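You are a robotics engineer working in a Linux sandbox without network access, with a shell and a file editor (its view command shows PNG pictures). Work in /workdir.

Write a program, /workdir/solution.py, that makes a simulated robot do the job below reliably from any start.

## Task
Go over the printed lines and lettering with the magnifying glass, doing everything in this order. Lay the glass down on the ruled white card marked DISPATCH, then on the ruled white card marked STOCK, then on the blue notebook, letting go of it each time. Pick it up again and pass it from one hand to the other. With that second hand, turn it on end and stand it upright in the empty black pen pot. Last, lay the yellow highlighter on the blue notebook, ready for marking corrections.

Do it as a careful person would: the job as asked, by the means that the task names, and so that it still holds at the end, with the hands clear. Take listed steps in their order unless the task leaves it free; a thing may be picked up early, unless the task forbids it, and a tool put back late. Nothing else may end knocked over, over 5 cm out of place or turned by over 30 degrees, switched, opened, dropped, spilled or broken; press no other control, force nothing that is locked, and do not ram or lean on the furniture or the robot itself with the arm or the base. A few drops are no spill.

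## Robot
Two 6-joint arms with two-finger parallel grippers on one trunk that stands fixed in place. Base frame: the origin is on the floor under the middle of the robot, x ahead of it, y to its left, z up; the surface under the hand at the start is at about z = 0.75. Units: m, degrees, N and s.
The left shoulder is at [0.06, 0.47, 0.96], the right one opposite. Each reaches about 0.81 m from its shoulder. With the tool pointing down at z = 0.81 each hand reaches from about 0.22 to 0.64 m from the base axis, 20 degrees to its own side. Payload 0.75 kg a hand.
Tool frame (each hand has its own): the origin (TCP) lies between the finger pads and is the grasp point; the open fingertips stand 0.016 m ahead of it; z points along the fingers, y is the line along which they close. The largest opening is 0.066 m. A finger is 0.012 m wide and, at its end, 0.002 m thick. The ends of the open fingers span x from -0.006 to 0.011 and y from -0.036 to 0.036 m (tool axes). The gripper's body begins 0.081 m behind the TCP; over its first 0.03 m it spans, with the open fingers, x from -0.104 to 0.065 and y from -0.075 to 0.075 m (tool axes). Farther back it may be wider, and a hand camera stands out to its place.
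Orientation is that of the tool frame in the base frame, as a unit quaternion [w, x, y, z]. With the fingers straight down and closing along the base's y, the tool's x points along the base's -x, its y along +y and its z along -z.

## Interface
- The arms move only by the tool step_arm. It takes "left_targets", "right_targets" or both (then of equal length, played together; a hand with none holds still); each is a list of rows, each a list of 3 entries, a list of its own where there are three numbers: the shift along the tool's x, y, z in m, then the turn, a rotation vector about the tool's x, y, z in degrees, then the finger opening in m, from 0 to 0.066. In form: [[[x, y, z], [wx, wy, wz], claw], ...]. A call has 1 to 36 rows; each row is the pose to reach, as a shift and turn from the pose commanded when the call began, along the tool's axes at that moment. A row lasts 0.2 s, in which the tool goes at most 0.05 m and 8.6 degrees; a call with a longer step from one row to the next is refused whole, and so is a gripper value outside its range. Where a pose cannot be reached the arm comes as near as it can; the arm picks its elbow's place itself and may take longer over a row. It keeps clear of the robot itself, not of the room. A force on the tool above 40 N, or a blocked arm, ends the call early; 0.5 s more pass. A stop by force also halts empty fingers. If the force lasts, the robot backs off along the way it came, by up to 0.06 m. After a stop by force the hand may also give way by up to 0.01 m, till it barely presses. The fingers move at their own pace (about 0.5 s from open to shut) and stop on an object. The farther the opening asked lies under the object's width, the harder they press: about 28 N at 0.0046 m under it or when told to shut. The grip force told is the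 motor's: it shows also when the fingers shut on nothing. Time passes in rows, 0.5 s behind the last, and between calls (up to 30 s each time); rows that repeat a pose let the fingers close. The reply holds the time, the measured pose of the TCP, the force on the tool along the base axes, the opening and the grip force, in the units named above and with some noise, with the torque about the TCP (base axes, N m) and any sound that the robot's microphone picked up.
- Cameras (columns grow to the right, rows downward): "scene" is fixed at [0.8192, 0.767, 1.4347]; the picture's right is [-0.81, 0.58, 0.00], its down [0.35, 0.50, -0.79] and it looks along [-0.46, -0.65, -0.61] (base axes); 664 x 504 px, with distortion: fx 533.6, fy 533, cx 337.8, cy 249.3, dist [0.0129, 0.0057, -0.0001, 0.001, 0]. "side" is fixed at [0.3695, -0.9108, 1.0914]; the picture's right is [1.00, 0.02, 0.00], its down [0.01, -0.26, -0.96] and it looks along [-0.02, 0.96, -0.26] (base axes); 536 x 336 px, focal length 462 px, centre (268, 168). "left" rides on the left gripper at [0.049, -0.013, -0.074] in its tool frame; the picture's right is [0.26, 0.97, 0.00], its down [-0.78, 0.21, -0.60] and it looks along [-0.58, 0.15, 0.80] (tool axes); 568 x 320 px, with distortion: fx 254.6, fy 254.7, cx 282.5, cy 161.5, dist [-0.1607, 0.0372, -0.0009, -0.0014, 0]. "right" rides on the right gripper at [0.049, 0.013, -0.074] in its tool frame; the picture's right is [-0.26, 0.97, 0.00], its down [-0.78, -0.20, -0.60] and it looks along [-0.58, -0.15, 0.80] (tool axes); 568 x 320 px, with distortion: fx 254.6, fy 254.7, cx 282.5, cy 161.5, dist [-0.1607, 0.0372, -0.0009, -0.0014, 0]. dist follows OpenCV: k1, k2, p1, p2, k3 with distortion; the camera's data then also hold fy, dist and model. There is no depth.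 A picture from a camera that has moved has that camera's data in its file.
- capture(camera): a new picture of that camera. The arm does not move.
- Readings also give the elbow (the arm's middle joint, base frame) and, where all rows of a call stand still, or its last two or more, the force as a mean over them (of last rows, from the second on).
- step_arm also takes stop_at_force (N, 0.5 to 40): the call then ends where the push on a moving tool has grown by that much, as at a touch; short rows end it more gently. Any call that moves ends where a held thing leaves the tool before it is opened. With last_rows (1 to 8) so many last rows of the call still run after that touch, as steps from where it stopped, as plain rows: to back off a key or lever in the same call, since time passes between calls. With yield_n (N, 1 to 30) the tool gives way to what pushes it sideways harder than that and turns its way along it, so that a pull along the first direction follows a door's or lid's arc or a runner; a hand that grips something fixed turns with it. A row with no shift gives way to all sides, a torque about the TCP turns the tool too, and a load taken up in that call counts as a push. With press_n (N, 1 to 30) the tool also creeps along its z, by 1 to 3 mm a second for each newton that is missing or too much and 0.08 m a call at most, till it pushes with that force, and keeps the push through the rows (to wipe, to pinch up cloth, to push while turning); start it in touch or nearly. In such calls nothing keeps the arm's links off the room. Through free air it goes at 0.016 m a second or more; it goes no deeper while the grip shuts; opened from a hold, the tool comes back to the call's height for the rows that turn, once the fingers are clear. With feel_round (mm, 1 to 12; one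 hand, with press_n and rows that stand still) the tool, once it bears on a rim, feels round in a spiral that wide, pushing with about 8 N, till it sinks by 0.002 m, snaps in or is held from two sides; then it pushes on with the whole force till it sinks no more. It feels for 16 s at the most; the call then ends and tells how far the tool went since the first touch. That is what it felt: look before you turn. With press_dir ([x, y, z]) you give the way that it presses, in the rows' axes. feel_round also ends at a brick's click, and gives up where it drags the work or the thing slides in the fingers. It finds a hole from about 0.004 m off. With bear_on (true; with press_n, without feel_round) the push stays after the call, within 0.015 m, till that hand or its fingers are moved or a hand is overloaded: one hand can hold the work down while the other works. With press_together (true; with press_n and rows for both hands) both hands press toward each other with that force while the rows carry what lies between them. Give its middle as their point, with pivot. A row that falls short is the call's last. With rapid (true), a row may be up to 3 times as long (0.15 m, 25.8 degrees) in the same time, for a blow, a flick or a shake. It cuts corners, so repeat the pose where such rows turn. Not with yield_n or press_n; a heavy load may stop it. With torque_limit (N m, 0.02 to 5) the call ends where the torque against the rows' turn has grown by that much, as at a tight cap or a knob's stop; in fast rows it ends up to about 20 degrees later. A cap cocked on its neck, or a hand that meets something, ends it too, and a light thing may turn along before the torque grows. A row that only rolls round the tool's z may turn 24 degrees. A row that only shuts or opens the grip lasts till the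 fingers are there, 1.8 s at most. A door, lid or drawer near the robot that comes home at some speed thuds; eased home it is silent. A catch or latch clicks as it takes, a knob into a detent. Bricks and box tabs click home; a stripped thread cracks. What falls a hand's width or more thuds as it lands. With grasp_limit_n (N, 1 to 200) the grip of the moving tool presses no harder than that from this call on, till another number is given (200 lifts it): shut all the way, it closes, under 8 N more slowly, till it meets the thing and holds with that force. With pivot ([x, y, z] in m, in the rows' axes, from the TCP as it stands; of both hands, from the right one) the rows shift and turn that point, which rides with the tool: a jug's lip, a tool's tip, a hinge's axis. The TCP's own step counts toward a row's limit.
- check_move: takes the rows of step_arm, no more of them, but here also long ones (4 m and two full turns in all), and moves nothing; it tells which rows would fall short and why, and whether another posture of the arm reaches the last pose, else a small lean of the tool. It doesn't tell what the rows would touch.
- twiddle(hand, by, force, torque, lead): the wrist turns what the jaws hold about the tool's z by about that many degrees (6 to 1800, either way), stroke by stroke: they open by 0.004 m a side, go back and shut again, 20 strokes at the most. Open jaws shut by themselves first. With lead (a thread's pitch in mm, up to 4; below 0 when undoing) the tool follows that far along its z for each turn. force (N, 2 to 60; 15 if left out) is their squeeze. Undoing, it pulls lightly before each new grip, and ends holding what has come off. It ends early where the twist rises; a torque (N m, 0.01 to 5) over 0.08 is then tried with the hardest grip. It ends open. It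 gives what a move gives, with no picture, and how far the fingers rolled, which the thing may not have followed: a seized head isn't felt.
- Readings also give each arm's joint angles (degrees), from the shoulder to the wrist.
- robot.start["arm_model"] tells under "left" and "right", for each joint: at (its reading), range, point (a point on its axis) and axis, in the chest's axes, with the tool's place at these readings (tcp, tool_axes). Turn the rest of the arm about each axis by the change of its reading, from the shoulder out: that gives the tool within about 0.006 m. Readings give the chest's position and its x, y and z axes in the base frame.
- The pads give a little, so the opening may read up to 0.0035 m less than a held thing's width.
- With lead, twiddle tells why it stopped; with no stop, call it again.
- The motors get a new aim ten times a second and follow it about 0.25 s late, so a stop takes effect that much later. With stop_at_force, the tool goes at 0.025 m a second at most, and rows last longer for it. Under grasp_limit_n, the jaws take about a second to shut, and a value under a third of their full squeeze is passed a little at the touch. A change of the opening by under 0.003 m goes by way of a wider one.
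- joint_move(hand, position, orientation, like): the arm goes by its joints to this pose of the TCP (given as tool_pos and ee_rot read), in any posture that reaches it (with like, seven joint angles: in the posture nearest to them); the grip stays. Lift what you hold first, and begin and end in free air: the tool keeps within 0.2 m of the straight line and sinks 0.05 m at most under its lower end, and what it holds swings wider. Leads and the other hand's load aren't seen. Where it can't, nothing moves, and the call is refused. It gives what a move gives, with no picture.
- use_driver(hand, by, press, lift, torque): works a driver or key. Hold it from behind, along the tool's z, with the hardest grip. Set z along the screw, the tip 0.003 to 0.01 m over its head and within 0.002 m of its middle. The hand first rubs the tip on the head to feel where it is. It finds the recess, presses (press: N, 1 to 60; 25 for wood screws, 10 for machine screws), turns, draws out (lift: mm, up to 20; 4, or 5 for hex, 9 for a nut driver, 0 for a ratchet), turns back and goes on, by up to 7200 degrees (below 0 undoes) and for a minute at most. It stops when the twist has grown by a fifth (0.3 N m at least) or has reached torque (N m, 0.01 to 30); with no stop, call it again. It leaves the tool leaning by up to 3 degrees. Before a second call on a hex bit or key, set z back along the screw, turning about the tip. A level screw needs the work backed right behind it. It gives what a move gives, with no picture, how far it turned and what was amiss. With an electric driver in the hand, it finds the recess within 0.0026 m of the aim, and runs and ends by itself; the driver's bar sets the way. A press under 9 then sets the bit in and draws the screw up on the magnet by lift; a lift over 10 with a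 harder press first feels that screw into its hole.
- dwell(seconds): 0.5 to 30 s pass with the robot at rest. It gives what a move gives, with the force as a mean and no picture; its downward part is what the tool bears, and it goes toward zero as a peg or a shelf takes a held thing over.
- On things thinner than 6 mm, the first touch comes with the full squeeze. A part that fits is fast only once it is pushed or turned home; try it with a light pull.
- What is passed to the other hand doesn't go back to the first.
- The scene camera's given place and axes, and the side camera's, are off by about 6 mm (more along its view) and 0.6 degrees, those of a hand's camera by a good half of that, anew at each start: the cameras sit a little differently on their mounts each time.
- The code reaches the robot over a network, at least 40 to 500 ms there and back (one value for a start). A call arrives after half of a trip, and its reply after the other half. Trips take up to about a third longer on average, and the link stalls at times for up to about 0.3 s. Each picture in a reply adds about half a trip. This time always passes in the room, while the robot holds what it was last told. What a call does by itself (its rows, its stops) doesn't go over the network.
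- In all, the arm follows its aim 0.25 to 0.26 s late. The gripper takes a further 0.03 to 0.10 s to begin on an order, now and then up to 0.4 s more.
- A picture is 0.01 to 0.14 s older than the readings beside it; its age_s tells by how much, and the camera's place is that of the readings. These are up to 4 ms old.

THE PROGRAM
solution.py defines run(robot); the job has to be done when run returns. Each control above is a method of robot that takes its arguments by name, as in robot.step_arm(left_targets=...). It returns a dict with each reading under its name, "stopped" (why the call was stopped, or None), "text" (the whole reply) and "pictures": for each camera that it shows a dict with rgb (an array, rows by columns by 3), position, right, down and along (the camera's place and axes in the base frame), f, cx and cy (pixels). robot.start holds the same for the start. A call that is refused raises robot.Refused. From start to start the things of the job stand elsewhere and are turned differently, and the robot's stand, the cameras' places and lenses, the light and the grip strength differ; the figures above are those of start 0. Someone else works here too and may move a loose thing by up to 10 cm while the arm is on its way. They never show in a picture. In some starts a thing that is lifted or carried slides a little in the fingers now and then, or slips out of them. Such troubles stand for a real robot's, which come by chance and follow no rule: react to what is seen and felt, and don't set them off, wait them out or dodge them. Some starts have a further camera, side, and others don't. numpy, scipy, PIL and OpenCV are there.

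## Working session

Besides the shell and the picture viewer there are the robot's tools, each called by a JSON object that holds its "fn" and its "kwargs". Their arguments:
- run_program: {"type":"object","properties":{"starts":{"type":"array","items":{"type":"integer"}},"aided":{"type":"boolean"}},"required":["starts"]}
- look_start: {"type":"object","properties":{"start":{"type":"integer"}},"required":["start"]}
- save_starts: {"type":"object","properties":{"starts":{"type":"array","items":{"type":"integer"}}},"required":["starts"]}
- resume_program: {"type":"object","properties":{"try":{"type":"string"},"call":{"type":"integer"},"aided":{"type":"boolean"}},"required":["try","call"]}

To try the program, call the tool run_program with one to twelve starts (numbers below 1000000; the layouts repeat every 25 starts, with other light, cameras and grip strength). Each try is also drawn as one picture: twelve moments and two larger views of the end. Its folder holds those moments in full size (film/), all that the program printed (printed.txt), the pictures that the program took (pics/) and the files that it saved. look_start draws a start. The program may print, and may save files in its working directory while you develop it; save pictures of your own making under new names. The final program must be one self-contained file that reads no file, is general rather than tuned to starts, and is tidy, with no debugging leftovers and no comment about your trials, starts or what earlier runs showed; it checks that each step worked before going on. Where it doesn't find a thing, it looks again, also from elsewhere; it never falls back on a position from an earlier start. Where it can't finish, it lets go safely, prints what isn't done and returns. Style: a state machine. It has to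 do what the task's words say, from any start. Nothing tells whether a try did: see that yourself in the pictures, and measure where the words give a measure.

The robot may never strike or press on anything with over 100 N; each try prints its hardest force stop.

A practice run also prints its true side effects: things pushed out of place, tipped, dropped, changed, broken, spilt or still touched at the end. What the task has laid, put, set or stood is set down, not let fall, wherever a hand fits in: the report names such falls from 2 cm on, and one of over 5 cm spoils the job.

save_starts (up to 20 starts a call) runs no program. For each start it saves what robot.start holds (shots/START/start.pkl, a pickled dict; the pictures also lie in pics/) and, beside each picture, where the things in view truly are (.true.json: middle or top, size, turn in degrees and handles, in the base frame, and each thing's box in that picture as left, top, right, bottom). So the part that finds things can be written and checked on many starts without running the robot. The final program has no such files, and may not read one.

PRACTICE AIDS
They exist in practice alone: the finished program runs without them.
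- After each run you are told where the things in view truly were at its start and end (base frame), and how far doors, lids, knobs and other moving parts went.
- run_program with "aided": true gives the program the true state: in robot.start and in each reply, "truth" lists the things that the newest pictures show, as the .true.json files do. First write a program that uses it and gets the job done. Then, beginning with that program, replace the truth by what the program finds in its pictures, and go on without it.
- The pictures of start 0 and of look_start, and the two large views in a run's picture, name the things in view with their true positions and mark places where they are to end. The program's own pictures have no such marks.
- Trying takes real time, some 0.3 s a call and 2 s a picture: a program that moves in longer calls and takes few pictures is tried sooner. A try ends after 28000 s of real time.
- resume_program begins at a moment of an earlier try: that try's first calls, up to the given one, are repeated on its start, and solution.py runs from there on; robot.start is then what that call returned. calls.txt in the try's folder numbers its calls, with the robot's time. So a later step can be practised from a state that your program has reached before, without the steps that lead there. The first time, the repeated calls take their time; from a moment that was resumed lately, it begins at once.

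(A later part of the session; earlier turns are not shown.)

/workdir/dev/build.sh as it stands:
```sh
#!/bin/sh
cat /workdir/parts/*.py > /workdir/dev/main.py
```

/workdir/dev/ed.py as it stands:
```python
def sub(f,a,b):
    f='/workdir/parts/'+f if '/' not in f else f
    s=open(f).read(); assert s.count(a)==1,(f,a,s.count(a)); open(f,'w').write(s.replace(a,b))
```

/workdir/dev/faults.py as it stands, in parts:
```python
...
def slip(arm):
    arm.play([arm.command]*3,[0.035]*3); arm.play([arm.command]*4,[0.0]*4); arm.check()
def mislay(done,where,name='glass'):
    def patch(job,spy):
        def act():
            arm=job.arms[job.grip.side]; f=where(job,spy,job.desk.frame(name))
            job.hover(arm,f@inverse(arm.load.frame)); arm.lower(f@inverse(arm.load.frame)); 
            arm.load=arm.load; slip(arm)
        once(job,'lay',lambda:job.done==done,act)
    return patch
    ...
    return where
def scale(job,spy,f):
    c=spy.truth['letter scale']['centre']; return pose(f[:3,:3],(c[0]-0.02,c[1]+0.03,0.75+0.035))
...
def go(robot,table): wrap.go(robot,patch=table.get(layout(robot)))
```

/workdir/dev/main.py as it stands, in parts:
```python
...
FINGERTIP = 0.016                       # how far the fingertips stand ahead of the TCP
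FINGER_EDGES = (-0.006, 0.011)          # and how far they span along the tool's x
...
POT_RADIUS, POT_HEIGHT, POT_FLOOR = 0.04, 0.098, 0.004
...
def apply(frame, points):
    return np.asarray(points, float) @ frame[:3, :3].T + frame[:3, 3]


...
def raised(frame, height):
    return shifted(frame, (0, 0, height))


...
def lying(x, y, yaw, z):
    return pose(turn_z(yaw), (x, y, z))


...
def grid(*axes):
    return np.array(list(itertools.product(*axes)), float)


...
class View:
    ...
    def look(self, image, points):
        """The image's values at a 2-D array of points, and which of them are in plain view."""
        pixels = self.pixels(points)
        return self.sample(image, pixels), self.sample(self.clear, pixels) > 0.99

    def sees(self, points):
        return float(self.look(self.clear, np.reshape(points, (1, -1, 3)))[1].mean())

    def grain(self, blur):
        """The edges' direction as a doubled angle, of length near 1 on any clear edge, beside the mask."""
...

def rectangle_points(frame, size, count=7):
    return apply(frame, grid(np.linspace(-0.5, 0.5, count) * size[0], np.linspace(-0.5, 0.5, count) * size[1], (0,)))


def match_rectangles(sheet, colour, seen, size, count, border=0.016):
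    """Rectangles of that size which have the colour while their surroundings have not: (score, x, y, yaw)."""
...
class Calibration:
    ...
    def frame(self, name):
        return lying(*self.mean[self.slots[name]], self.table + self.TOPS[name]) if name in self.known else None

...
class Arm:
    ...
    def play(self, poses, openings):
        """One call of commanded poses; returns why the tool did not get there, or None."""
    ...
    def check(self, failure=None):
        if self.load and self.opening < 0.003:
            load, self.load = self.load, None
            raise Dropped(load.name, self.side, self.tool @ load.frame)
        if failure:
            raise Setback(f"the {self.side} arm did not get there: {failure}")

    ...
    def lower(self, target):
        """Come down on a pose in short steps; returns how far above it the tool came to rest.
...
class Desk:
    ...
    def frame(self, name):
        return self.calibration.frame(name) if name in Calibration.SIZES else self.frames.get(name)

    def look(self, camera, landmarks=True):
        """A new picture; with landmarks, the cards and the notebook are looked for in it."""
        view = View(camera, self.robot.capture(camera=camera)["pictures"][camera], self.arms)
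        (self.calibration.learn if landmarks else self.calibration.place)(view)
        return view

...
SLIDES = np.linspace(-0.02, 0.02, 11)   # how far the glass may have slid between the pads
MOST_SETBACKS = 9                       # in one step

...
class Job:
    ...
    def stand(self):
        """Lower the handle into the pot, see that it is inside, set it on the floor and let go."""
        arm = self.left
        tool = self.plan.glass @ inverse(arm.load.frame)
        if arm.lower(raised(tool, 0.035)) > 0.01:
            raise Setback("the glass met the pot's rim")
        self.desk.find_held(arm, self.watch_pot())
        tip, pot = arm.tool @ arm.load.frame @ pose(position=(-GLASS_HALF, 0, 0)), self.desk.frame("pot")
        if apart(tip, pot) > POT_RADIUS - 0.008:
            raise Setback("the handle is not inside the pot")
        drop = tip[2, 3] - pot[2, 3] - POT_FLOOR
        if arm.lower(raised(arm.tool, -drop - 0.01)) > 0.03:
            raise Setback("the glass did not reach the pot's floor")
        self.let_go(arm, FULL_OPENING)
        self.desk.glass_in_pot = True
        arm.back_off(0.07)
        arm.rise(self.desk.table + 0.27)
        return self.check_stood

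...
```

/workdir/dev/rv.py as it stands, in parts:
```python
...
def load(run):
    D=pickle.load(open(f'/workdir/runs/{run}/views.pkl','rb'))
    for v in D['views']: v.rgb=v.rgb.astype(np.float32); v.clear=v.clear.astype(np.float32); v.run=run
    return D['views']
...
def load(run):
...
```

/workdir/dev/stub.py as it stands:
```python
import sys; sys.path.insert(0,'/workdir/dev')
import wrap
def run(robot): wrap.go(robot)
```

View /workdir/runs/027_start1/film.png

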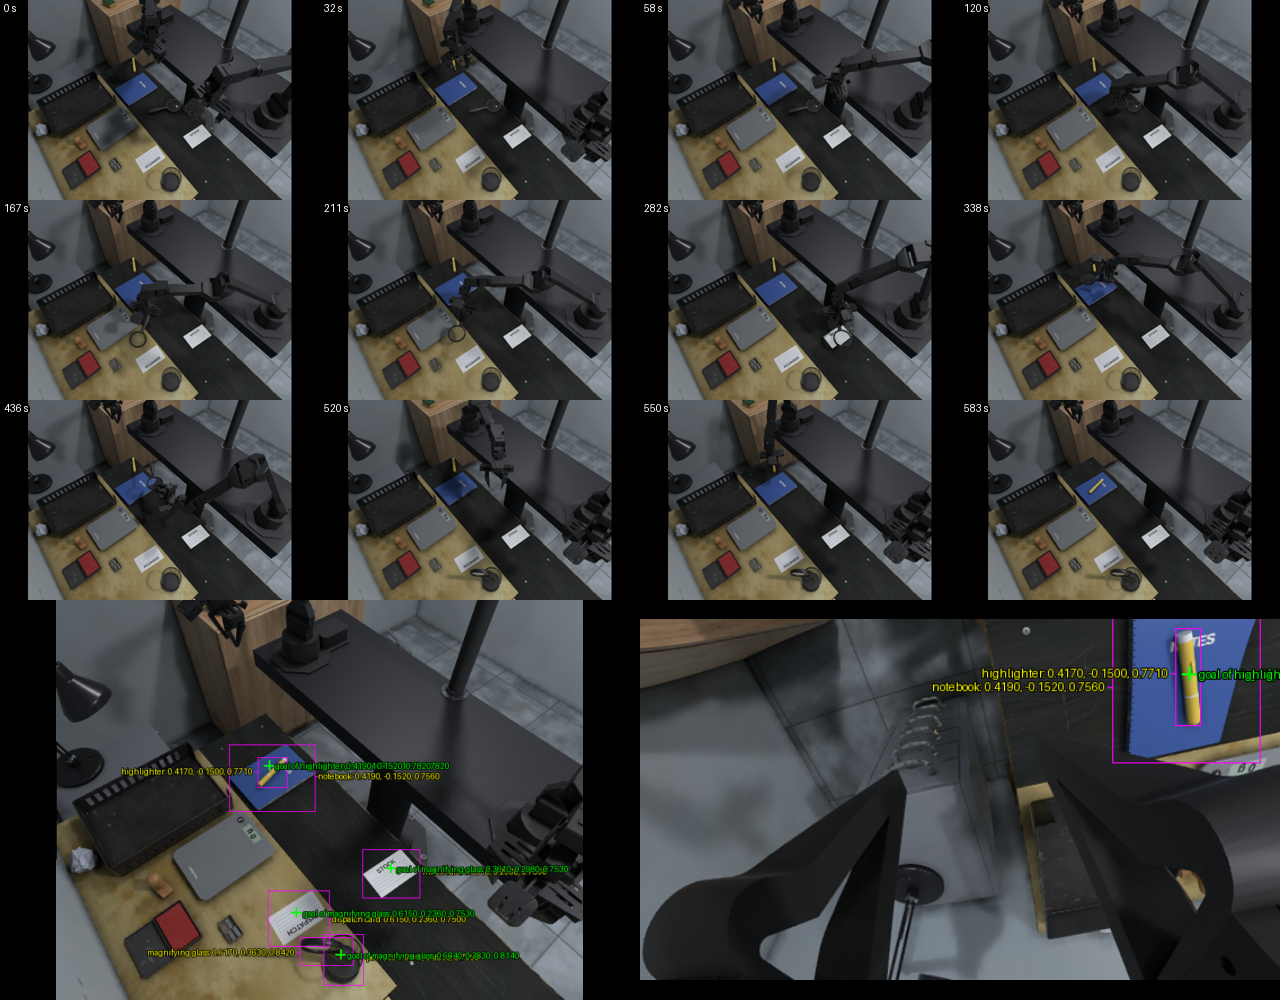

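```bash
cd /workdir/dev; cat > /tmp/e.py <<'EOF'
from ed import sub
sub('70_job.py','''        drop = tip[2, 3] - pot[2, 3] - POT_FLOOR
        if arm.lower(raised(arm.tool, -drop - 0.01)) > 0.03:
''','''        to_floor = tip[2, 3] - pot[2, 3] - POT_FLOOR
        to_rim = apply(arm.tool, grid(FINGER_EDGES, (0,), (FINGERTIP,)))[:, 2].min() - pot[2, 3] - POT_HEIGHT
        if arm.lower(raised(arm.tool, -min(to_floor + 0.01, to_rim - 0.005))) > 0.03:
''')
sub('70_job.py','''        """Lower the handle into the pot, see that it is inside, set it on the floor and let go."""''','''        """Lower the handle into the pot, see that it is inside, and set it down, with the fingers above the rim."""''')
sub('70_job.py','MOST_SETBACKS = 9                       # in one step','MOST_SETBACKS = 12                      # in one step')
sub('20_view.py','''    def sees(self, points):
        return float(self.look(self.clear, np.reshape(points, (1, -1, 3)))[1].mean())

''','')
sub('20_view.py','''def rectangle_points(frame, size, count=7):
    return apply(frame, grid(np.linspace(-0.5, 0.5, count) * size[0], np.linspace(-0.5, 0.5, count) * size[1], (0,)))


''','')
sub('/workdir/dev/faults.py','''            arm.load=arm.load; slip(arm)
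''','''            arm.play([arm.command]*3,[0.045]*3); arm.play([raised(arm.command,0.01*i) for i in range(1,7)],[0.045]*6); arm.play([arm.command]*4,[0.0]*4); arm.check()
''')
sub('/workdir/dev/faults.py','''def scale(job''','''def brink(offset,way=1):
    """across the notebook's left edge: handle on it (way 1) or ring on it (way -1)"""
    def where(job,spy,f):
        b=job.desk.frame('notebook'); y=b[:3,0]*np.sign(b[1,0]); p=b[:3,3]+(0.105+offset)*y
        return lying(p[0],p[1],math.atan2(y[1],y[0])+(0 if way>0 else math.pi)-0.3,f[2,3]+0.002)
    return where
def scale(job''')
EOF
PYTHONPATH=. python3 /tmp/e.py; grep -n "sees(\|rectangle_points" *.py ../parts/*.py | grep -v "^main.py\|^fallback" | head; sh build.sh
python3 - <<'EOF'
import pickle
L=pickle.load(open('/workdir/dev/layouts.pkl','rb'))
for k in sorted(L): print(k,{n[:5]:tuple(round(x,2) for x in L[k][n][:2]) for n in ('notebook','magnifying glass','pen pot','highlighter','dispatch card','index card','letter scale') if n in L[k]})
EOF
```

```text
dims.py:18:        if v.state=='survey' and v.camera=='left' and v.sees(tf(v,'pot')[:3,3]+grid((-.04,.04),(-.04,.04),(0,0.1)))>0.7: S['pot'].append(v)
t9.py:6:    for p in v.pixels(rectangle_points(f,BOOK_SIZE,2)): cv2.circle(im,tuple(np.rint(p).astype(int).tolist()),3,(0,255,0),-1)
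t9.py:8:    for p in v.pixels(rectangle_points(f,BOOK_SIZE,2)): cv2.circle(im,tuple(np.rint(p).astype(int).tolist()),3,(255,0,255),-1)
0 {'noteb': (0.39, -0.12), 'magni': (0.34, 0.12), 'pen p': (0.65, 0.42), 'highl': (0.27, -0.3), 'dispa': (0.59, 0.18), 'index': (0.39, 0.27), 'lette': (0.61, -0.01)}
1 {'noteb': (0.42, -0.15), 'magni': (0.38, 0.07), 'pen p': (0.6, 0.38), 'highl': (0.32, -0.31), 'dispa': (0.61, 0.24), 'index': (0.35, 0.3), 'lette': (0.67, -0.01)}
2 {'noteb': (0.37, -0.18), 'magni': (0.28, 0.02), 'pen p': (0.61, 0.15), 'highl': (0.36, -0.31), 'dispa': (0.43, 0.21), 'index': (0.29, 0.18)}
3 {'noteb': (0.44, -0.17), 'magni': (0.48, 0.03), 'pen p': (0.61, 0.35), 'highl': (0.32, -0.33), 'dispa': (0.6, 0.1), 'index': (0.42, 0.19), 'lette': (0.67, -0.07)}
4 {'noteb': (0.32, -0.15), 'magni': (0.36, 0.08), 'pen p': (0.68, 0.4), 'highl': (0.31, -0.31), 'dispa': (0.51, 0.21), 'index': (0.29, 0.25), 'lette': (0.61, -0.01)}
5 {'noteb': (0.3, -0.16), 'magni': (0.31, 0.07), 'pen p': (0.45, 0.35), 'highl': (0.29, -0.33), 'dispa': (0.54, 0.23), 'index': (0.3, 0.3), 'lette': (0.56, -0.01)}
6 {'noteb': (0.33, -0.09), 'magni': (0.33, 0.1), 'pen p': (0.6, 0.27), 'highl': (0.36, -0.32), 'dispa': (0.56, 0.15), 'index': (0.36, 0.25), 'lette': (0.61, -0.01)}
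7 {'noteb': (0.36, -0.16), 'magni': (0.31, 0.09), 'pen p': (0.6, 0.43), 'highl': (0.35, -0.3), 'dispa': (0.53, 0.17), 'index': (0.44, 0.3), 'lette': (0.61, -0.01)}
8 {'noteb': (0.37, -0.01), 'magni': (0.34, 0.15), 'pen p': (0.55, 0.35), 'highl': (0.44, -0.18), 'dispa': (0.52, 0.21), 'index': (0.38, 0.36)}
9 {'noteb': (0.31, -0.1), 'magni': (0.34, 0.05), 'pen p': (0.49, 0.39), 'highl': (0.29, -0.31), 'dispa': (0.61, 0.19), 'index': (0.34, 0.33), 'lette': (0.61, -0.01)}
10 {'noteb': (0.34, -0.07), 'magni': (0.34, 0.18), 'pen p': (0.51, 0.36), 'highl': (0.34, -0.24), 'dispa': (0.5, 0.19), 'index': (0.27, 0.37), 'lette': (0.56, 0.04)}
11 {'noteb': (0.34, -0.11), 'magni': (0.33, 0.14), 'pen p': (0.6, 0.43), 'highl': (0.28, -0.31), 'dispa': (0.49, 0.23), 'index': (0.29, 0.21), 'lette': (0.56, -0.01)}
12 {'noteb': (0.32, -0.06), 'magni': (0.31, 0.21), 'pen p': (0.67, 0.37), 'highl': (0.4, -0.24), 'dispa': (0.59, 0.25), 'index': (0.38, 0.4), 'lette': (0.61, 0.04)}
13 {'noteb': (0.33, -0.2), 'magni': (0.31, 0.07), 'pen p': (0.45, 0.28), 'highl': (0.41, -0.35), 'dispa': (0.54, 0.14), 'index': (0.32, 0.2), 'lette': (0.61, -0.07)}
14 {'noteb': (0.34, -0.12), 'magni': (0.31, 0.11), 'pen p': (0.48, 0.4), 'highl': (0.29, -0.26), 'dispa': (0.47, 0.17), 'index': (0.32, 0.32), 'lette': (0.56, -0.01)}
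15 {'noteb': (0.3, -0.12), 'magni': (0.28, 0.08), 'pen p': (0.61, 0.28), 'highl': (0.28, -0.32), 'dispa': (0.5, 0.31), 'index': (0.3, 0.29), 'lette': (0.56, -0.01)}
16 {'noteb': (0.42, -0.17), 'magni': (0.44, 0.08), 'pen p': (0.54, 0.35), 'highl': (0.39, -0.36), 'dispa': (0.59, 0.16), 'index': (0.32, 0.07), 'lette': (0.67, -0.07)}
17 {'noteb': (0.37, -0.14), 'magni': (0.3, 0.04), 'pen p': (0.51, 0.36), 'highl': (0.4, -0.32), 'dispa': (0.61, 0.2), 'index': (0.33, 0.23), 'lette': (0.61, -0.01)}
18 {'noteb': (0.44, -0.12), 'magni': (0.43, 0.17), 'pen p': (0.74, 0.31), 'highl': (0.33, -0.26), 'dispa': (0.65, 0.15), 'index': (0.46, 0.28), 'lette': (0.67, -0.01)}
19 {'noteb': (0.37, -0.1), 'magni': (0.32, 0.15), 'pen p': (0.56, 0.46), 'highl': (0.34, -0.28), 'dispa': (0.51, 0.23), 'index': (0.28, 0.36), 'lette': (0.61, 0.04)}
20 {'noteb': (0.34, -0.12), 'magni': (0.36, 0.12), 'pen p': (0.5, 0.4), 'highl': (0.28, -0.23), 'dispa': (0.45, 0.19), 'index': (0.29, 0.35), 'lette': (0.56, -0.01)}
21 {'noteb': (0.31, -0.15), 'magni': (0.34, 0.09), 'pen p': (0.57, 0.3), 'highl': (0.4, -0.32), 'dispa': (0.4, 0.25), 'index': (0.26, 0.2), 'lette': (0.61, -0.01)}
22 {'noteb': (0.39, -0.15), 'magni': (0.4, 0.05), 'pen p': (0.6, 0.38), 'highl': (0.35, -0.3), 'dispa': (0.62, 0.25), 'index': (0.44, 0.3), 'lette': (0.67, -0.07)}
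23 {'noteb': (0.4, -0.09), 'magni': (0.35, 0.14), 'pen p': (0.6, 0.46), 'highl': (0.37, -0.28), 'dispa': (0.59, 0.28), 'index': (0.33, 0.36)}
24 {'noteb': (0.39, -0.17), 'magni': (0.35, 0.06), 'pen p': (0.65, 0.27), 'highl': (0.29, -0.29), 'dispa': (0.49, 0.26), 'index': (0.28, 0.24)}
```

```bash
cd /workdir; cat > solution.py <<'EOF'
import sys; sys.path.insert(0,'/workdir/dev')
import faults as F
def run(robot): F.go(robot,{0:F.mislay(2,F.brink(0.0,1)),1:F.mislay(2,F.brink(0.01,-1)),2:F.after_pass,8:F.beside_pot,5:F.mislay(2,F.brink(0.03,1)),6:F.mislay(2,F.brink(0.05,-1))})
EOF
```

```text
(no output)
```

{"fn": "run_program", "kwargs": {"starts": [0,1,2,5,6,8], "aided": true}}

```text
start 0: the program ran to its end; ended at 478 s after 274 calls; force stops 1, the hardest at 40 N; side effects: none; picture: runs/028_start0/film.png
truly, at the start (base frame, m): magnifying glass middle [0.34, 0.123, 0.759], turned 58.0 degrees; dispatch card middle [0.587, 0.184, 0.75], turned 82.0 degrees; index card middle [0.385, 0.265, 0.75], turned -136.0 degrees; notebook middle [0.39, -0.12, 0.756], turned -90.0 degrees; pen pot middle [0.647, 0.425, 0.799], turned 120.0 degrees; highlighter middle [0.273, -0.301, 0.758], turned 1.0 degrees; letter scale tare button middle [0.529, -0.07, 0.769], slid to -0.0 (shut 0.0, open 0.002); letter scale middle [0.615, -0.015, 0.759], turned -90.0 degrees; strip of staples middle [0.697, 0.173, 0.753], turned -90.0 degrees
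truly, at the end (base frame, m): magnifying glass middle [0.644, 0.419, 0.849], turned -111.0 degrees; dispatch card middle [0.585, 0.182, 0.75], turned 82.0 degrees; index card middle [0.385, 0.265, 0.75], turned -136.0 degrees; notebook middle [0.39, -0.118, 0.756], turned -90.0 degrees; pen pot middle [0.647, 0.425, 0.799], turned 120.0 degrees; highlighter middle [0.39, -0.121, 0.771], turned -15.0 degrees
truly, parts that move: letter scale tare button slides from 0 (shut) to 2 (open) mm: -0 at the start, -0 to -0 on the way, -0 at the end
Setback: the glass slipped out of the left hand
Setback: the glass slipped out of the left hand
Setback: the left arm did not get there: stopped in row 4 (left hand): the force on the tool passed its limit at 40 N (the readings are from after the stop); the commanded pose is now the measured one
Setback: the glass is no longer seen where it was
The job is done.

start 1: the program ran to its end; ended at 515 s after 245 calls; force stops 0; side effects: none; picture: runs/028_start1/film.png
truly, at the start (base frame, m): magnifying glass middle [0.379, 0.069, 0.759], turned 157.0 degrees; dispatch card middle [0.611, 0.241, 0.75], turned -4.0 degrees; index card middle [0.353, 0.302, 0.75], turned 174.0 degrees; notebook middle [0.422, -0.148, 0.756], turned 90.0 degrees; pen pot middle [0.604, 0.383, 0.799], turned -23.0 degrees; highlighter middle [0.323, -0.314, 0.758], turned 61.0 degrees; letter scale tare button middle [0.579, -0.07, 0.769], slid to -0.0 (shut 0.0, open 0.002); letter scale middle [0.665, -0.015, 0.759], turned -90.0 degrees
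truly, at the end (base frame, m): magnifying glass middle [0.617, 0.362, 0.841], turned -41.0 degrees; dispatch card middle [0.611, 0.241, 0.75], turned -4.0 degrees; index card middle [0.353, 0.302, 0.75], turned 174.0 degrees; notebook middle [0.424, -0.146, 0.756], turned 89.0 degrees; pen pot middle [0.604, 0.383, 0.799], turned -23.0 degrees; highlighter middle [0.418, -0.145, 0.771], turned 0.0 degrees
truly, parts that move: letter scale tare button slides from 0 (shut) to 2 (open) mm: -0 at the start, -0 to -0 on the way, -0 at the end
Setback: the glass slipped out of the left hand
The job is done.

start 2: the program ran to its end; ended at 500 s after 264 calls; force stops 0; side effects: none; picture: runs/028_start2/film.png
truly, at the start (base frame, m): magnifying glass middle [0.284, 0.016, 0.759], turned 97.0 degrees; dispatch card middle [0.435, 0.212, 0.75], turned 98.0 degrees; index card middle [0.293, 0.185, 0.75], turned -170.0 degrees; notebook middle [0.369, -0.183, 0.756], turned 91.0 degrees; pen pot middle [0.61, 0.146, 0.799], turned -35.0 degrees; highlighter middle [0.365, -0.314, 0.758], turned -21.0 degrees; letter scale tare button middle [0.529, -0.12, 0.769], slid to -0.0 (shut 0.0, open 0.002)
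truly, at the end (base frame, m): magnifying glass middle [0.62, 0.133, 0.839], turned -21.0 degrees; dispatch card middle [0.445, 0.215, 0.75], turned 98.0 degrees; index card middle [0.293, 0.185, 0.75], turned -170.0 degrees; notebook middle [0.368, -0.183, 0.756], turned 91.0 degrees; pen pot middle [0.604, 0.135, 0.799], turned -24.0 degrees; highlighter middle [0.375, -0.179, 0.771], turned 0.0 degrees
truly, parts that move: letter scale tare button slides from 0 (shut) to 2 (open) mm: -0 at the start, -0 to -0 on the way, -0 at the end; socket switch turns from -7 (shut) to 7 (open) degrees: -7 at the start, -7 to -7 on the way, -7 at the end
Setback: the glass slipped out of the left hand
Setback: the glass slipped out of the left hand
The job is done.

start 5: the program ran to its end; ended at 521 s after 252 calls; force stops 0; side effects: none; picture: runs/028_start5/film.png
truly, at the start (base frame, m): magnifying glass middle [0.312, 0.074, 0.759], turned -132.0 degrees; dispatch card middle [0.54, 0.229, 0.75], turned 5.0 degrees; index card middle [0.296, 0.298, 0.75], turned 158.0 degrees; notebook middle [0.305, -0.161, 0.756], turned -88.0 degrees; pen pot middle [0.452, 0.353, 0.799], turned -113.0 degrees; highlighter middle [0.289, -0.33, 0.758], turned 38.0 degrees; letter scale tare button middle [0.479, -0.07, 0.769], slid to -0.0 (shut 0.0, open 0.002); letter scale middle [0.565, -0.015, 0.759], turned -90.0 degrees
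truly, at the end (base frame, m): magnifying glass middle [0.465, 0.332, 0.841], turned -43.0 degrees; dispatch card middle [0.53, 0.234, 0.75], turned 6.0 degrees; index card middle [0.296, 0.298, 0.75], turned 158.0 degrees; notebook middle [0.309, -0.156, 0.756], turned -87.0 degrees; pen pot middle [0.452, 0.352, 0.799], turned -113.0 degrees; highlighter middle [0.307, -0.161, 0.771], turned 14.0 degrees
truly, parts that move: letter scale tare button slides from 0 (shut) to 2 (open) mm: -0 at the start, -0 to -0 on the way, -0 at the end
Setback: the glass slipped out of the left hand
The job is done.

start 6: the program ran to its end; ended at 499 s after 266 calls; force stops 0; side effects: none; picture: runs/028_start6/film.png
truly, at the start (base frame, m): magnifying glass middle [0.328, 0.096, 0.759], turned -7.0 degrees; dispatch card middle [0.563, 0.15, 0.75], turned -3.0 degrees; index card middle [0.363, 0.249, 0.75], turned -116.0 degrees; notebook middle [0.333, -0.094, 0.756], turned -66.0 degrees; pen pot middle [0.602, 0.266, 0.799], turned -128.0 degrees; highlighter middle [0.363, -0.317, 0.758], turned -126.0 degrees; letter scale tare button middle [0.529, -0.07, 0.769], slid to -0.0 (shut 0.0, open 0.002); letter scale middle [0.615, -0.015, 0.759], turned -90.0 degrees
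truly, at the end (base frame, m): magnifying glass middle [0.59, 0.287, 0.841], turned 128.0 degrees; dispatch card middle [0.564, 0.147, 0.75], turned -3.0 degrees; index card middle [0.363, 0.249, 0.75], turned -116.0 degrees; notebook middle [0.337, -0.095, 0.756], turned -67.0 degrees; pen pot middle [0.602, 0.267, 0.799], turned -128.0 degrees; highlighter middle [0.331, -0.103, 0.771], turned -150.0 degrees
truly, parts that move: letter scale tare button slides from 0 (shut) to 2 (open) mm: -0 at the start, -0 to -0 on the way, -0 at the end; top drawer slides from 0 (shut) to 315 (open) mm: 0 at the start, 0 to 0 on the way, 0 at the end
Setback: the glass slipped out of the left hand
Setback: the right hand closed to 0.000 m, which is not the marker
The job is done.

start 8: the program ran to its end; ended at 1676 s after 598 calls; force stops 0; side effects: none; picture: runs/028_start8/film.png
truly, at the start (base frame, m): magnifying glass middle [0.335, 0.153, 0.759], turned -180.0 degrees; dispatch card middle [0.52, 0.209, 0.75], turned 11.0 degrees; index card middle [0.384, 0.359, 0.75], turned -102.0 degrees; notebook middle [0.366, -0.013, 0.756], turned -94.0 degrees; pen pot middle [0.551, 0.354, 0.799], turned -75.0 degrees; highlighter middle [0.436, -0.181, 0.758], turned -170.0 degrees; letter scale tare button middle [0.529, -0.02, 0.769], slid to -0.0 (shut 0.0, open 0.002)
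truly, at the end (base frame, m): magnifying glass middle [0.519, 0.242, 0.781], turned -48.0 degrees; dispatch card middle [0.521, 0.204, 0.75], turned 11.0 degrees; index card middle [0.386, 0.359, 0.75], turned -101.0 degrees; notebook middle [0.366, -0.013, 0.756], turned -94.0 degrees; pen pot middle [0.551, 0.354, 0.799], turned -75.0 degrees; highlighter middle [0.436, -0.181, 0.758], turned -170.0 degrees
truly, parts that move: letter scale tare button slides from 0 (shut) to 2 (open) mm: -0 at the start, -0 to -0 on the way, -0 at the end
Setback: the glass is no longer seen where it was
Setback: the glass slipped out of the left hand
Setback: the glass is not to be seen
Setback: the glass is not to be seen
Setback: the glass is not to be seen
Setback: the glass is not to be seen
Setback: the glass is not to be seen
Setback: the glass is not to be seen
Setback: the glass is not to be seen
Setback: the glass is not to be seen
Setback: the glass is not to be seen
Setback: the glass is not to be seen
Setback: the glass is not to be seen
Setback: the glass is not to be seen
Not done: passing the magnifying glass to the other hand and standing it in the pen pot.
Not done: laying the highlighter on the notebook.
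```

```bash
cd /workdir; for s in 8 0; do echo == $s; sed -n '/FAULT/,$p' runs/028_start$s/log.txt | cut -c1-220 | head -48; done; for s in 1 5 6; do echo == $s; sed -n '/FAULT/,$p' runs/028_start$s/log.txt | cut -c1-220 | head -18; done; echo; grep -B12 -A8 "closed to" runs/028_start6/log.txt | cut -c1-220; sed -n '/^stand/,/^locate/p' runs/028_start2/log.txt | cut -c1-220
```

```text
== 8
FAULT in stand
PRINT Setback: the glass slipped out of the left hand
recover done=3 call=174 t=336 cpu=105
locate done=3 call=178 t=342 cpu=105
   look 41 left ds
   find glass None err None ([0.519, 0.242, 0.781], 90)
   look 42 left ds
   look 43 scene dns
   find pot [556.6 348.3 752.2] err [ 5.6 -5.7  2.2  0. ] 
   find glass None err None ([0.519, 0.242, 0.781], 90)
   look 44 left ds
   look 45 scene dns
   find pot [556.8 346.6 753.7] err [ 5.8 -7.4  3.7  0. ] 
   find glass None err None ([0.519, 0.242, 0.781], 90)
PRINT Setback: the glass is not to be seen
recover done=3 call=189 t=371 cpu=126
survey done=3 call=192 t=386 cpu=126
   look 46 scene dns
   look 47 right dns
   look 48 right n
   look 49 right dns
   look 50 right n
   look 51 right n
   look 52 left s
   look 53 left ds
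   look 54 left dns
   look 55 left ds
   look 56 left s
   look 57 scene dns
   find pot [556.8 349.3 751.8] err [ 5.8 -4.7  1.8  0. ] 
   find glass None err None ([0.519, 0.242, 0.781], 90)
   find marker [ 437.8 -183.   762.3] err [ 1.8 -2.   4.3 -0.8] 
   cal dispatch [ 4.5 -3.8  2.3 -0.4] stock [ 6.3 -3.   2.3 -0.9] notebook [ 4.2 -5.2  8.5 -0.3] tab 0.752 [ 1.5  0.  -0.5 -3.  -0.9 -0.8] [ 0.6  0.7 -0.3 -2.3 -0.5  4. ]
locate done=3 call=217 t=441 cpu=172
   look 58 left ds
   find glass None err None ([0.519, 0.242, 0.781], 90)
   look 59 left s
   look 60 scene dns
   find pot [557.2 346.7 753.7] err [ 6.2 -7.3  3.7  0. ] 
   find glass None err None ([0.519, 0.242, 0.781], 90)
   look 61 left ds
   look 62 scene dns
   find pot [557.1 347.6 753.2] err [ 6.1 -6.4  3.2  0. ] 
   find glass None err None ([0.519, 0.242, 0.781], 90)
PRINT Setback: the glass is not to be seen
recover done=3 call=225 t=489 cpu=192
survey done=3 call=228 t=504 cpu=192
   look 63 scene dns
== 0
FAULT in lay
   text: 124 n: row 3 (row 3: joint 2 at its end (1 is at the shoulder); short by 0.006 m and 0.0 degrees) right_tool_pos: [0.3323, -0.4252, 1.0435] right_ee_rot: [0.03, -0.01, 0.999, -0.022] right_contact_force: 
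   lower left 41.5/3 36.8/6 25.6/8 23.6/12 23.4/6 err [-13.1  26.9  23.4] 1.1 q [ 61  69  30 -29  55  55]
   text: 126 t axes: [[1.0, 0.0, 0.0], [0.0, 1.0, 0.0], [0.0, 0.0, 1.0]] heard: click
PRINT Setback: the glass slipped out of the left hand
recover done=2 call=128 t=246 cpu=84
   stop: 130 stopped in row 4 (left hand): the force on the tool passed its limit at 40 N (the readings are from after the stop); the commanded pose is now the mea
PRINT Setback: the left arm did not get there: stopped in row 4 (left hand): the force on the tool passed its limit at 40 N (the readings are from after the stop); the commanded pose is now the measured one
recover done=2 call=130 t=250 cpu=84
locate done=2 call=133 t=254 cpu=84
   look 27 left dn
   find glass None err None ([0.483, -0.093, 0.792], 47)
   look 28 right n
   look 29 scene dns
   find pot [642.7 427.7 751.4] err [-4.3  2.7  1.4  0. ] 
   find glass [479.7 -95.4 773.1] err [ -3.3  -2.4 -18.9  -2.3] ([0.483, -0.093, 0.792], 47)
choose_grip done=2 call=140 t=266 cpu=94
   grip right [ 20.8   0.  -97.8] 1 ['notebook']
grasp done=2 call=140 t=266 cpu=95
   look 30 right n
   find glass None err None ([0.483, -0.093, 0.792], 47)
PRINT Setback: the glass is no longer seen where it was
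recover done=2 call=143 t=278 cpu=97
locate done=2 call=146 t=285 cpu=97
   look 31 right n
   find glass [475.2 -93.2 773.5] err [ -7.8  -0.2 -18.5  -1.4] ([0.483, -0.093, 0.792], 47)
choose_grip done=2 call=148 t=288 cpu=99
   grip right [   0.    0. -100.] 1 ['notebook']
grasp done=2 call=148 t=288 cpu=99
   look 32 right n
   find glass None err None ([0.483, -0.093, 0.792], 47)
   lower right 55.1/6 38.7/5 23.2/6 6.3/5 0.3/5 err [ 0.8 -0.5  0.3] 0.1 q [44 53 59 -5 65 58]
   claw right 0.0498 -> 0.0123
carry done=2 call=160 t=307 cpu=101
   look 33 right 
   look 34 scene dns
   find pot [642.5 426.8 751.9] err [-4.5  1.8  1.9  0. ] 
lay done=2 call=163 t=310 cpu=104
   lower right 56.7/-2 52.3/2 35.4/1 19.7/5 9.9/7 4.1/6 3.9/8 2.9/15 3.1/7 err [-0.4  0.7  3.1] 0.4 q [48 38 88 -3 52 47]
   claw right 0.0097 -> 0.0162
check_laid done=2 call=176 t=328 cpu=104
   look 35 right n
   find glass [ 388.2 -124.1  772.8] err [-3.8  0.9  0.8 -0.8] 
choose_grip done=3 call=178 t=330 cpu=106
   grip right [   0.    0. -100.] 1 []
grasp done=3 call=178 t=330 cpu=106
   look 36 right n
   find glass [ 386.2 -124.6  772.5] err [-5.8  0.4  0.5 -0.4] 
== 1
FAULT in lay
   lower left 51.3/3 37.0/3 19.5/2 7.0/4 0.2/6 err [-0.4  0.7  0.2] 0.1 q [ 78  66  40 -35  60  77]
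PRINT Setback: the glass slipped out of the left hand
recover done=2 call=115 t=270 cpu=77
locate done=2 call=118 t=275 cpu=77
   look 25 right n
   find glass [ 308.9 -146.6  759.9] err [  1.9  -2.6 -11.1   0.3] 
choose_grip done=2 call=121 t=283 cpu=80
   grip right [-25.9   0.  -96.6] 1 ['notebook']
grasp done=2 call=121 t=283 cpu=80
   look 26 right n
   find glass [ 309.9 -146.7  758.8] err [  2.9  -2.7 -12.2   0.9] 
   lower right 47.1/-0 40.0/6 22.3/4 5.6/6 4.7/18 4.7/10 err [0.1 1.8 4.7] 0.9 q [ 47  33 102  16  51  53]
   claw right 0.0492 -> 0.0156
carry done=2 call=133 t=307 cpu=82
   look 27 right 
   look 28 scene dns
   find pot [602.7 383.4 750.5] err [-1.3  0.4  0.5  0. ] 
== 5
FAULT in lay
   lower left 40.1/2 27.6/5 20.0/9 19.9/13 19.8/8 err [-18.5  42.2  19.8] 1.1 q [ 68  69  30 -36  60  62]
PRINT Setback: the glass slipped out of the left hand
recover done=2 call=115 t=266 cpu=78
locate done=2 call=118 t=272 cpu=78
   ! moved letter tray [0.635, -0.25, 0.782] -90.0 -> [0.656, -0.244, 0.782] -95.0
   look 25 left 
   find glass [ 406.9 -118.   759.2] err [  0.9  -5.  -11.8   6.9] ([0.406, -0.113, 0.771], 13)
choose_grip done=2 call=121 t=276 cpu=80
   grip right [ 20.8   0.  -97.8] 1 ['notebook']
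grasp done=2 call=121 t=276 cpu=80
   look 26 right n
   find glass [ 417.8 -117.2  757.7] err [ 11.8  -4.2 -13.3   0.2] ([0.406, -0.113, 0.771], 13)
   lower right 40.9/4 24.9/5 12.7/12 12.6/9 err [ 0.7  1.  12.6] 0.5 q [ 49  41  84 -13  53  84]
   lower right 12.5/17 12.4/7 err [ 2.9 -0.6 12.4] 0.2 q [ 50  43  80 -13  56  84]
   lower right 12.4/16 12.3/9 err [ 1.1  0.3 12.3] 0.2 q [ 50  45  76 -13  58  84]
   lower right 12.4/14 12.7/8 err [ 0.   2.1 12.7] 0.1 q [ 51  47  71 -12  60  84]
   claw right 0.0504 -> 0.0168
== 6
FAULT in lay
   lower left 33.8/5 12.6/4 2.0/4 -4.3/3 err [-81.9  79.9  -4.3] 0.4 q [  46   70   28   13   98 -132]
PRINT Setback: the glass slipped out of the left hand
recover done=2 call=113 t=239 cpu=80
locate done=2 call=116 t=245 cpu=80
   look 25 left ns
   find glass [392.3  42.  757.5] err [ 0.3 -4.  -1.5 -0.5] 
choose_grip done=2 call=118 t=247 cpu=82
   grip left [-50.    0.  -86.6] 1 ['notebook']
grasp done=2 call=118 t=247 cpu=82
   look 26 left ns
   find glass [392.1  41.6 757.3] err [ 0.1 -4.4 -1.7 -0.2] 
   lower left 33.5/5 18.7/5 5.5/6 3.8/8 3.6/10 3.5/11 3.6/3 err [ 2.8 -2.   3.6] 0.5 q [ 63  46  81 -45  47 -90]
   claw left 0.0501 -> 0.0164
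carry done=2 call=132 t=268 cpu=84
   look 27 left n
   look 28 scene dns
   find pot [601.6 261.4 750.6] err [-0.4 -4.6  0.6  0. ] 

   find pot [601.4 261.6 749.5] err [-0.6 -5.4 -0.5  0. ] 
   inpot tip [ 1.2 -2.  -2.6] ring [ 1.3 -0.9 -2.9] tilt 91 LEAN 25 way 127 normal -53 foot [ 12.  -12.1]
locate done=4 call=218 t=416 cpu=108
   look 44 right n
   find marker [ 358.8 -319.6  759.9] err [-4.2 -2.6  1.9 -0.5] 
choose_grip done=4 call=220 t=424 cpu=110
   grip right [   0.    0. -100.] 1 ['notebook']
grasp done=4 call=220 t=424 cpu=111
   look 45 right 
   find marker [ 362.5 -315.8  755.5] err [-0.5  1.2 -2.5 -0.3] 
   lower right 72.1/6 55.2/3 39.1/5 24.0/6 9.0/6 2.7/5 0.1/9 err [-2.1 -1.5  0.1] 0.8 q [ 28  23 123  -2  33 -26]
   claw right 0.0497 -> 0.0
PRINT Setback: the right hand closed to 0.000 m, which is not the marker
recover done=4 call=231 t=443 cpu=113
locate done=4 call=236 t=449 cpu=113
   ! moved highlighter [0.363, -0.317, 0.758] -126.0 -> [0.438, -0.342, 0.758] -119.0
   look 46 right n
   find marker [ 434.5 -345.2  757.6] err [-3.5 -3.2 -0.4 -0.5] ([0.438, -0.342, 0.758], 144)
choose_grip done=4 call=238 t=452 cpu=115
   grip right [   0.    0. -100.] 1 ['notebook']
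grasp done=4 call=238 t=452 cpu=115
stand done=3 call=210 t=404 cpu=102
   lower left 100.4/4 85.3/3 67.7/2 53.6/5 36.8/5 21.4/4 4.9/4 -2.2/2 err [-0.   0.2 -2.2] 0.3 q [ 43  47  69 -66  53  96]
   look 38 left 
   look 39 right 
   look 40 scene 
   find pot [610.4 146.2 752. ] err [0.4 0.2 2.  0. ] 
   held prior tip [ 2.8 -0.7  3.4] ring [ 4.3 -4.   3.4] tilt 89 | fit tip [ 1.  -0.7  2.7] ring [ 3.1 -1.7  2.7] tilt 89 w 0.0162
   lower left 6.2/4 0.3/4 err [0.2 0.2 0.3] 0.3 q [ 43  48  69 -67  52  98]
   claw left 0.0162 -> 0.0222
check_stood done=3 call=228 t=435 cpu=105
   ! moved pen pot [0.61, 0.146, 0.799] -35.0 -> [0.604, 0.135, 0.799] -24.0
   look 41 left 
   look 42 right 
   look 43 scene 
   find pot [604.  133.7 752.8] err [-0.  -1.3  2.8  0. ] 
   inpot tip [13.1 10.2  0.1] ring [-17.8 -21.1   2.8] tilt 61 LEAN 29 way -20 normal 160 foot [-27.5  13.8]
locate done=4 call=232 t=438 cpu=109
```

View /workdir/runs/028_start8/film.png

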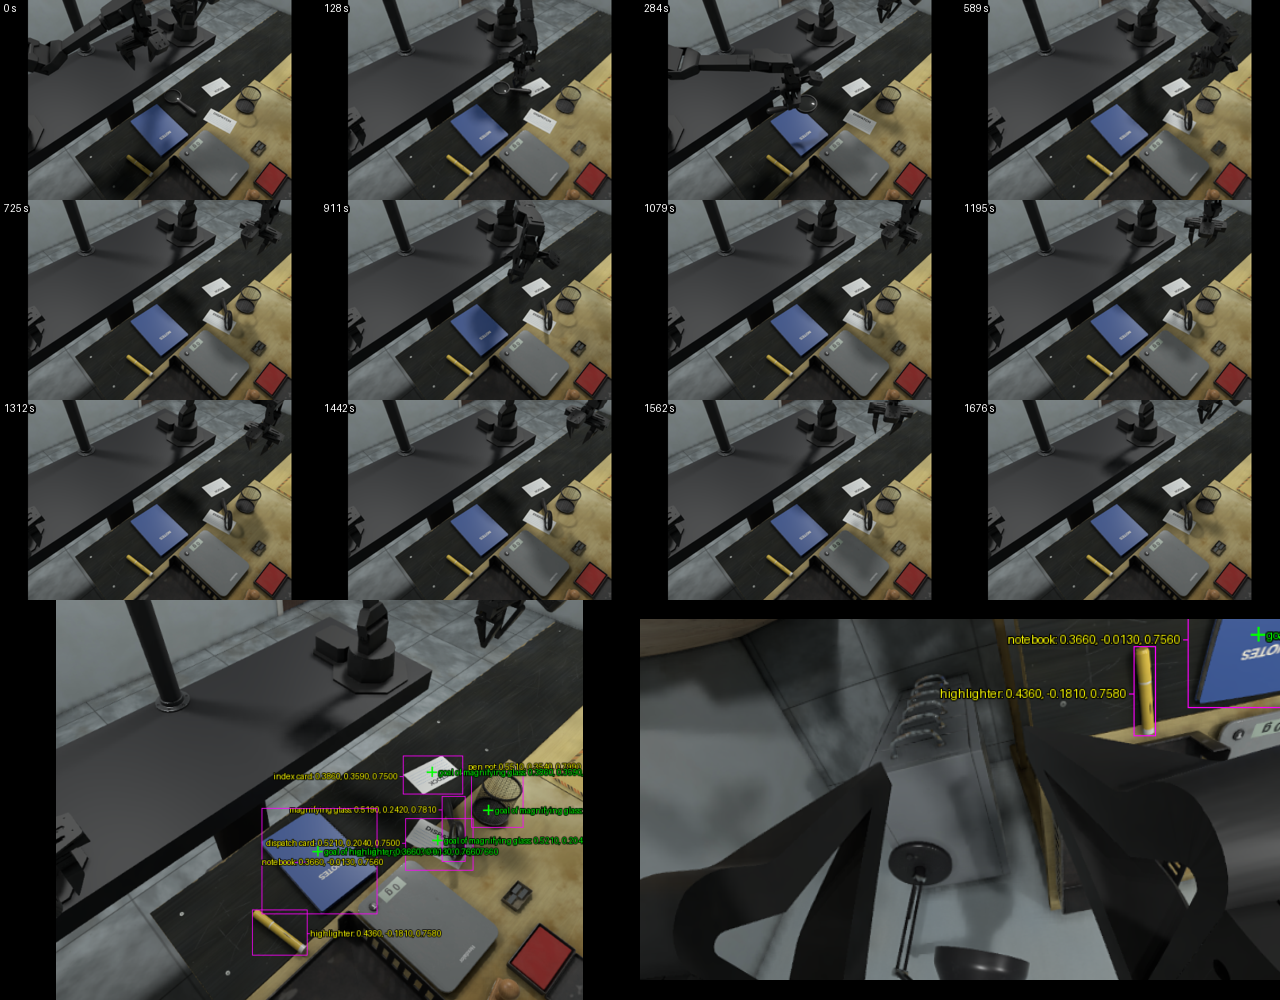

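```bash
cd /workdir; cp dev/stub.py solution.py; rm -f runs/02[3-7]_start*/views.pkl; df -h /workdir | tail -1
```

```text
/dev/vda        252G  2.8G   79G   4% /
```

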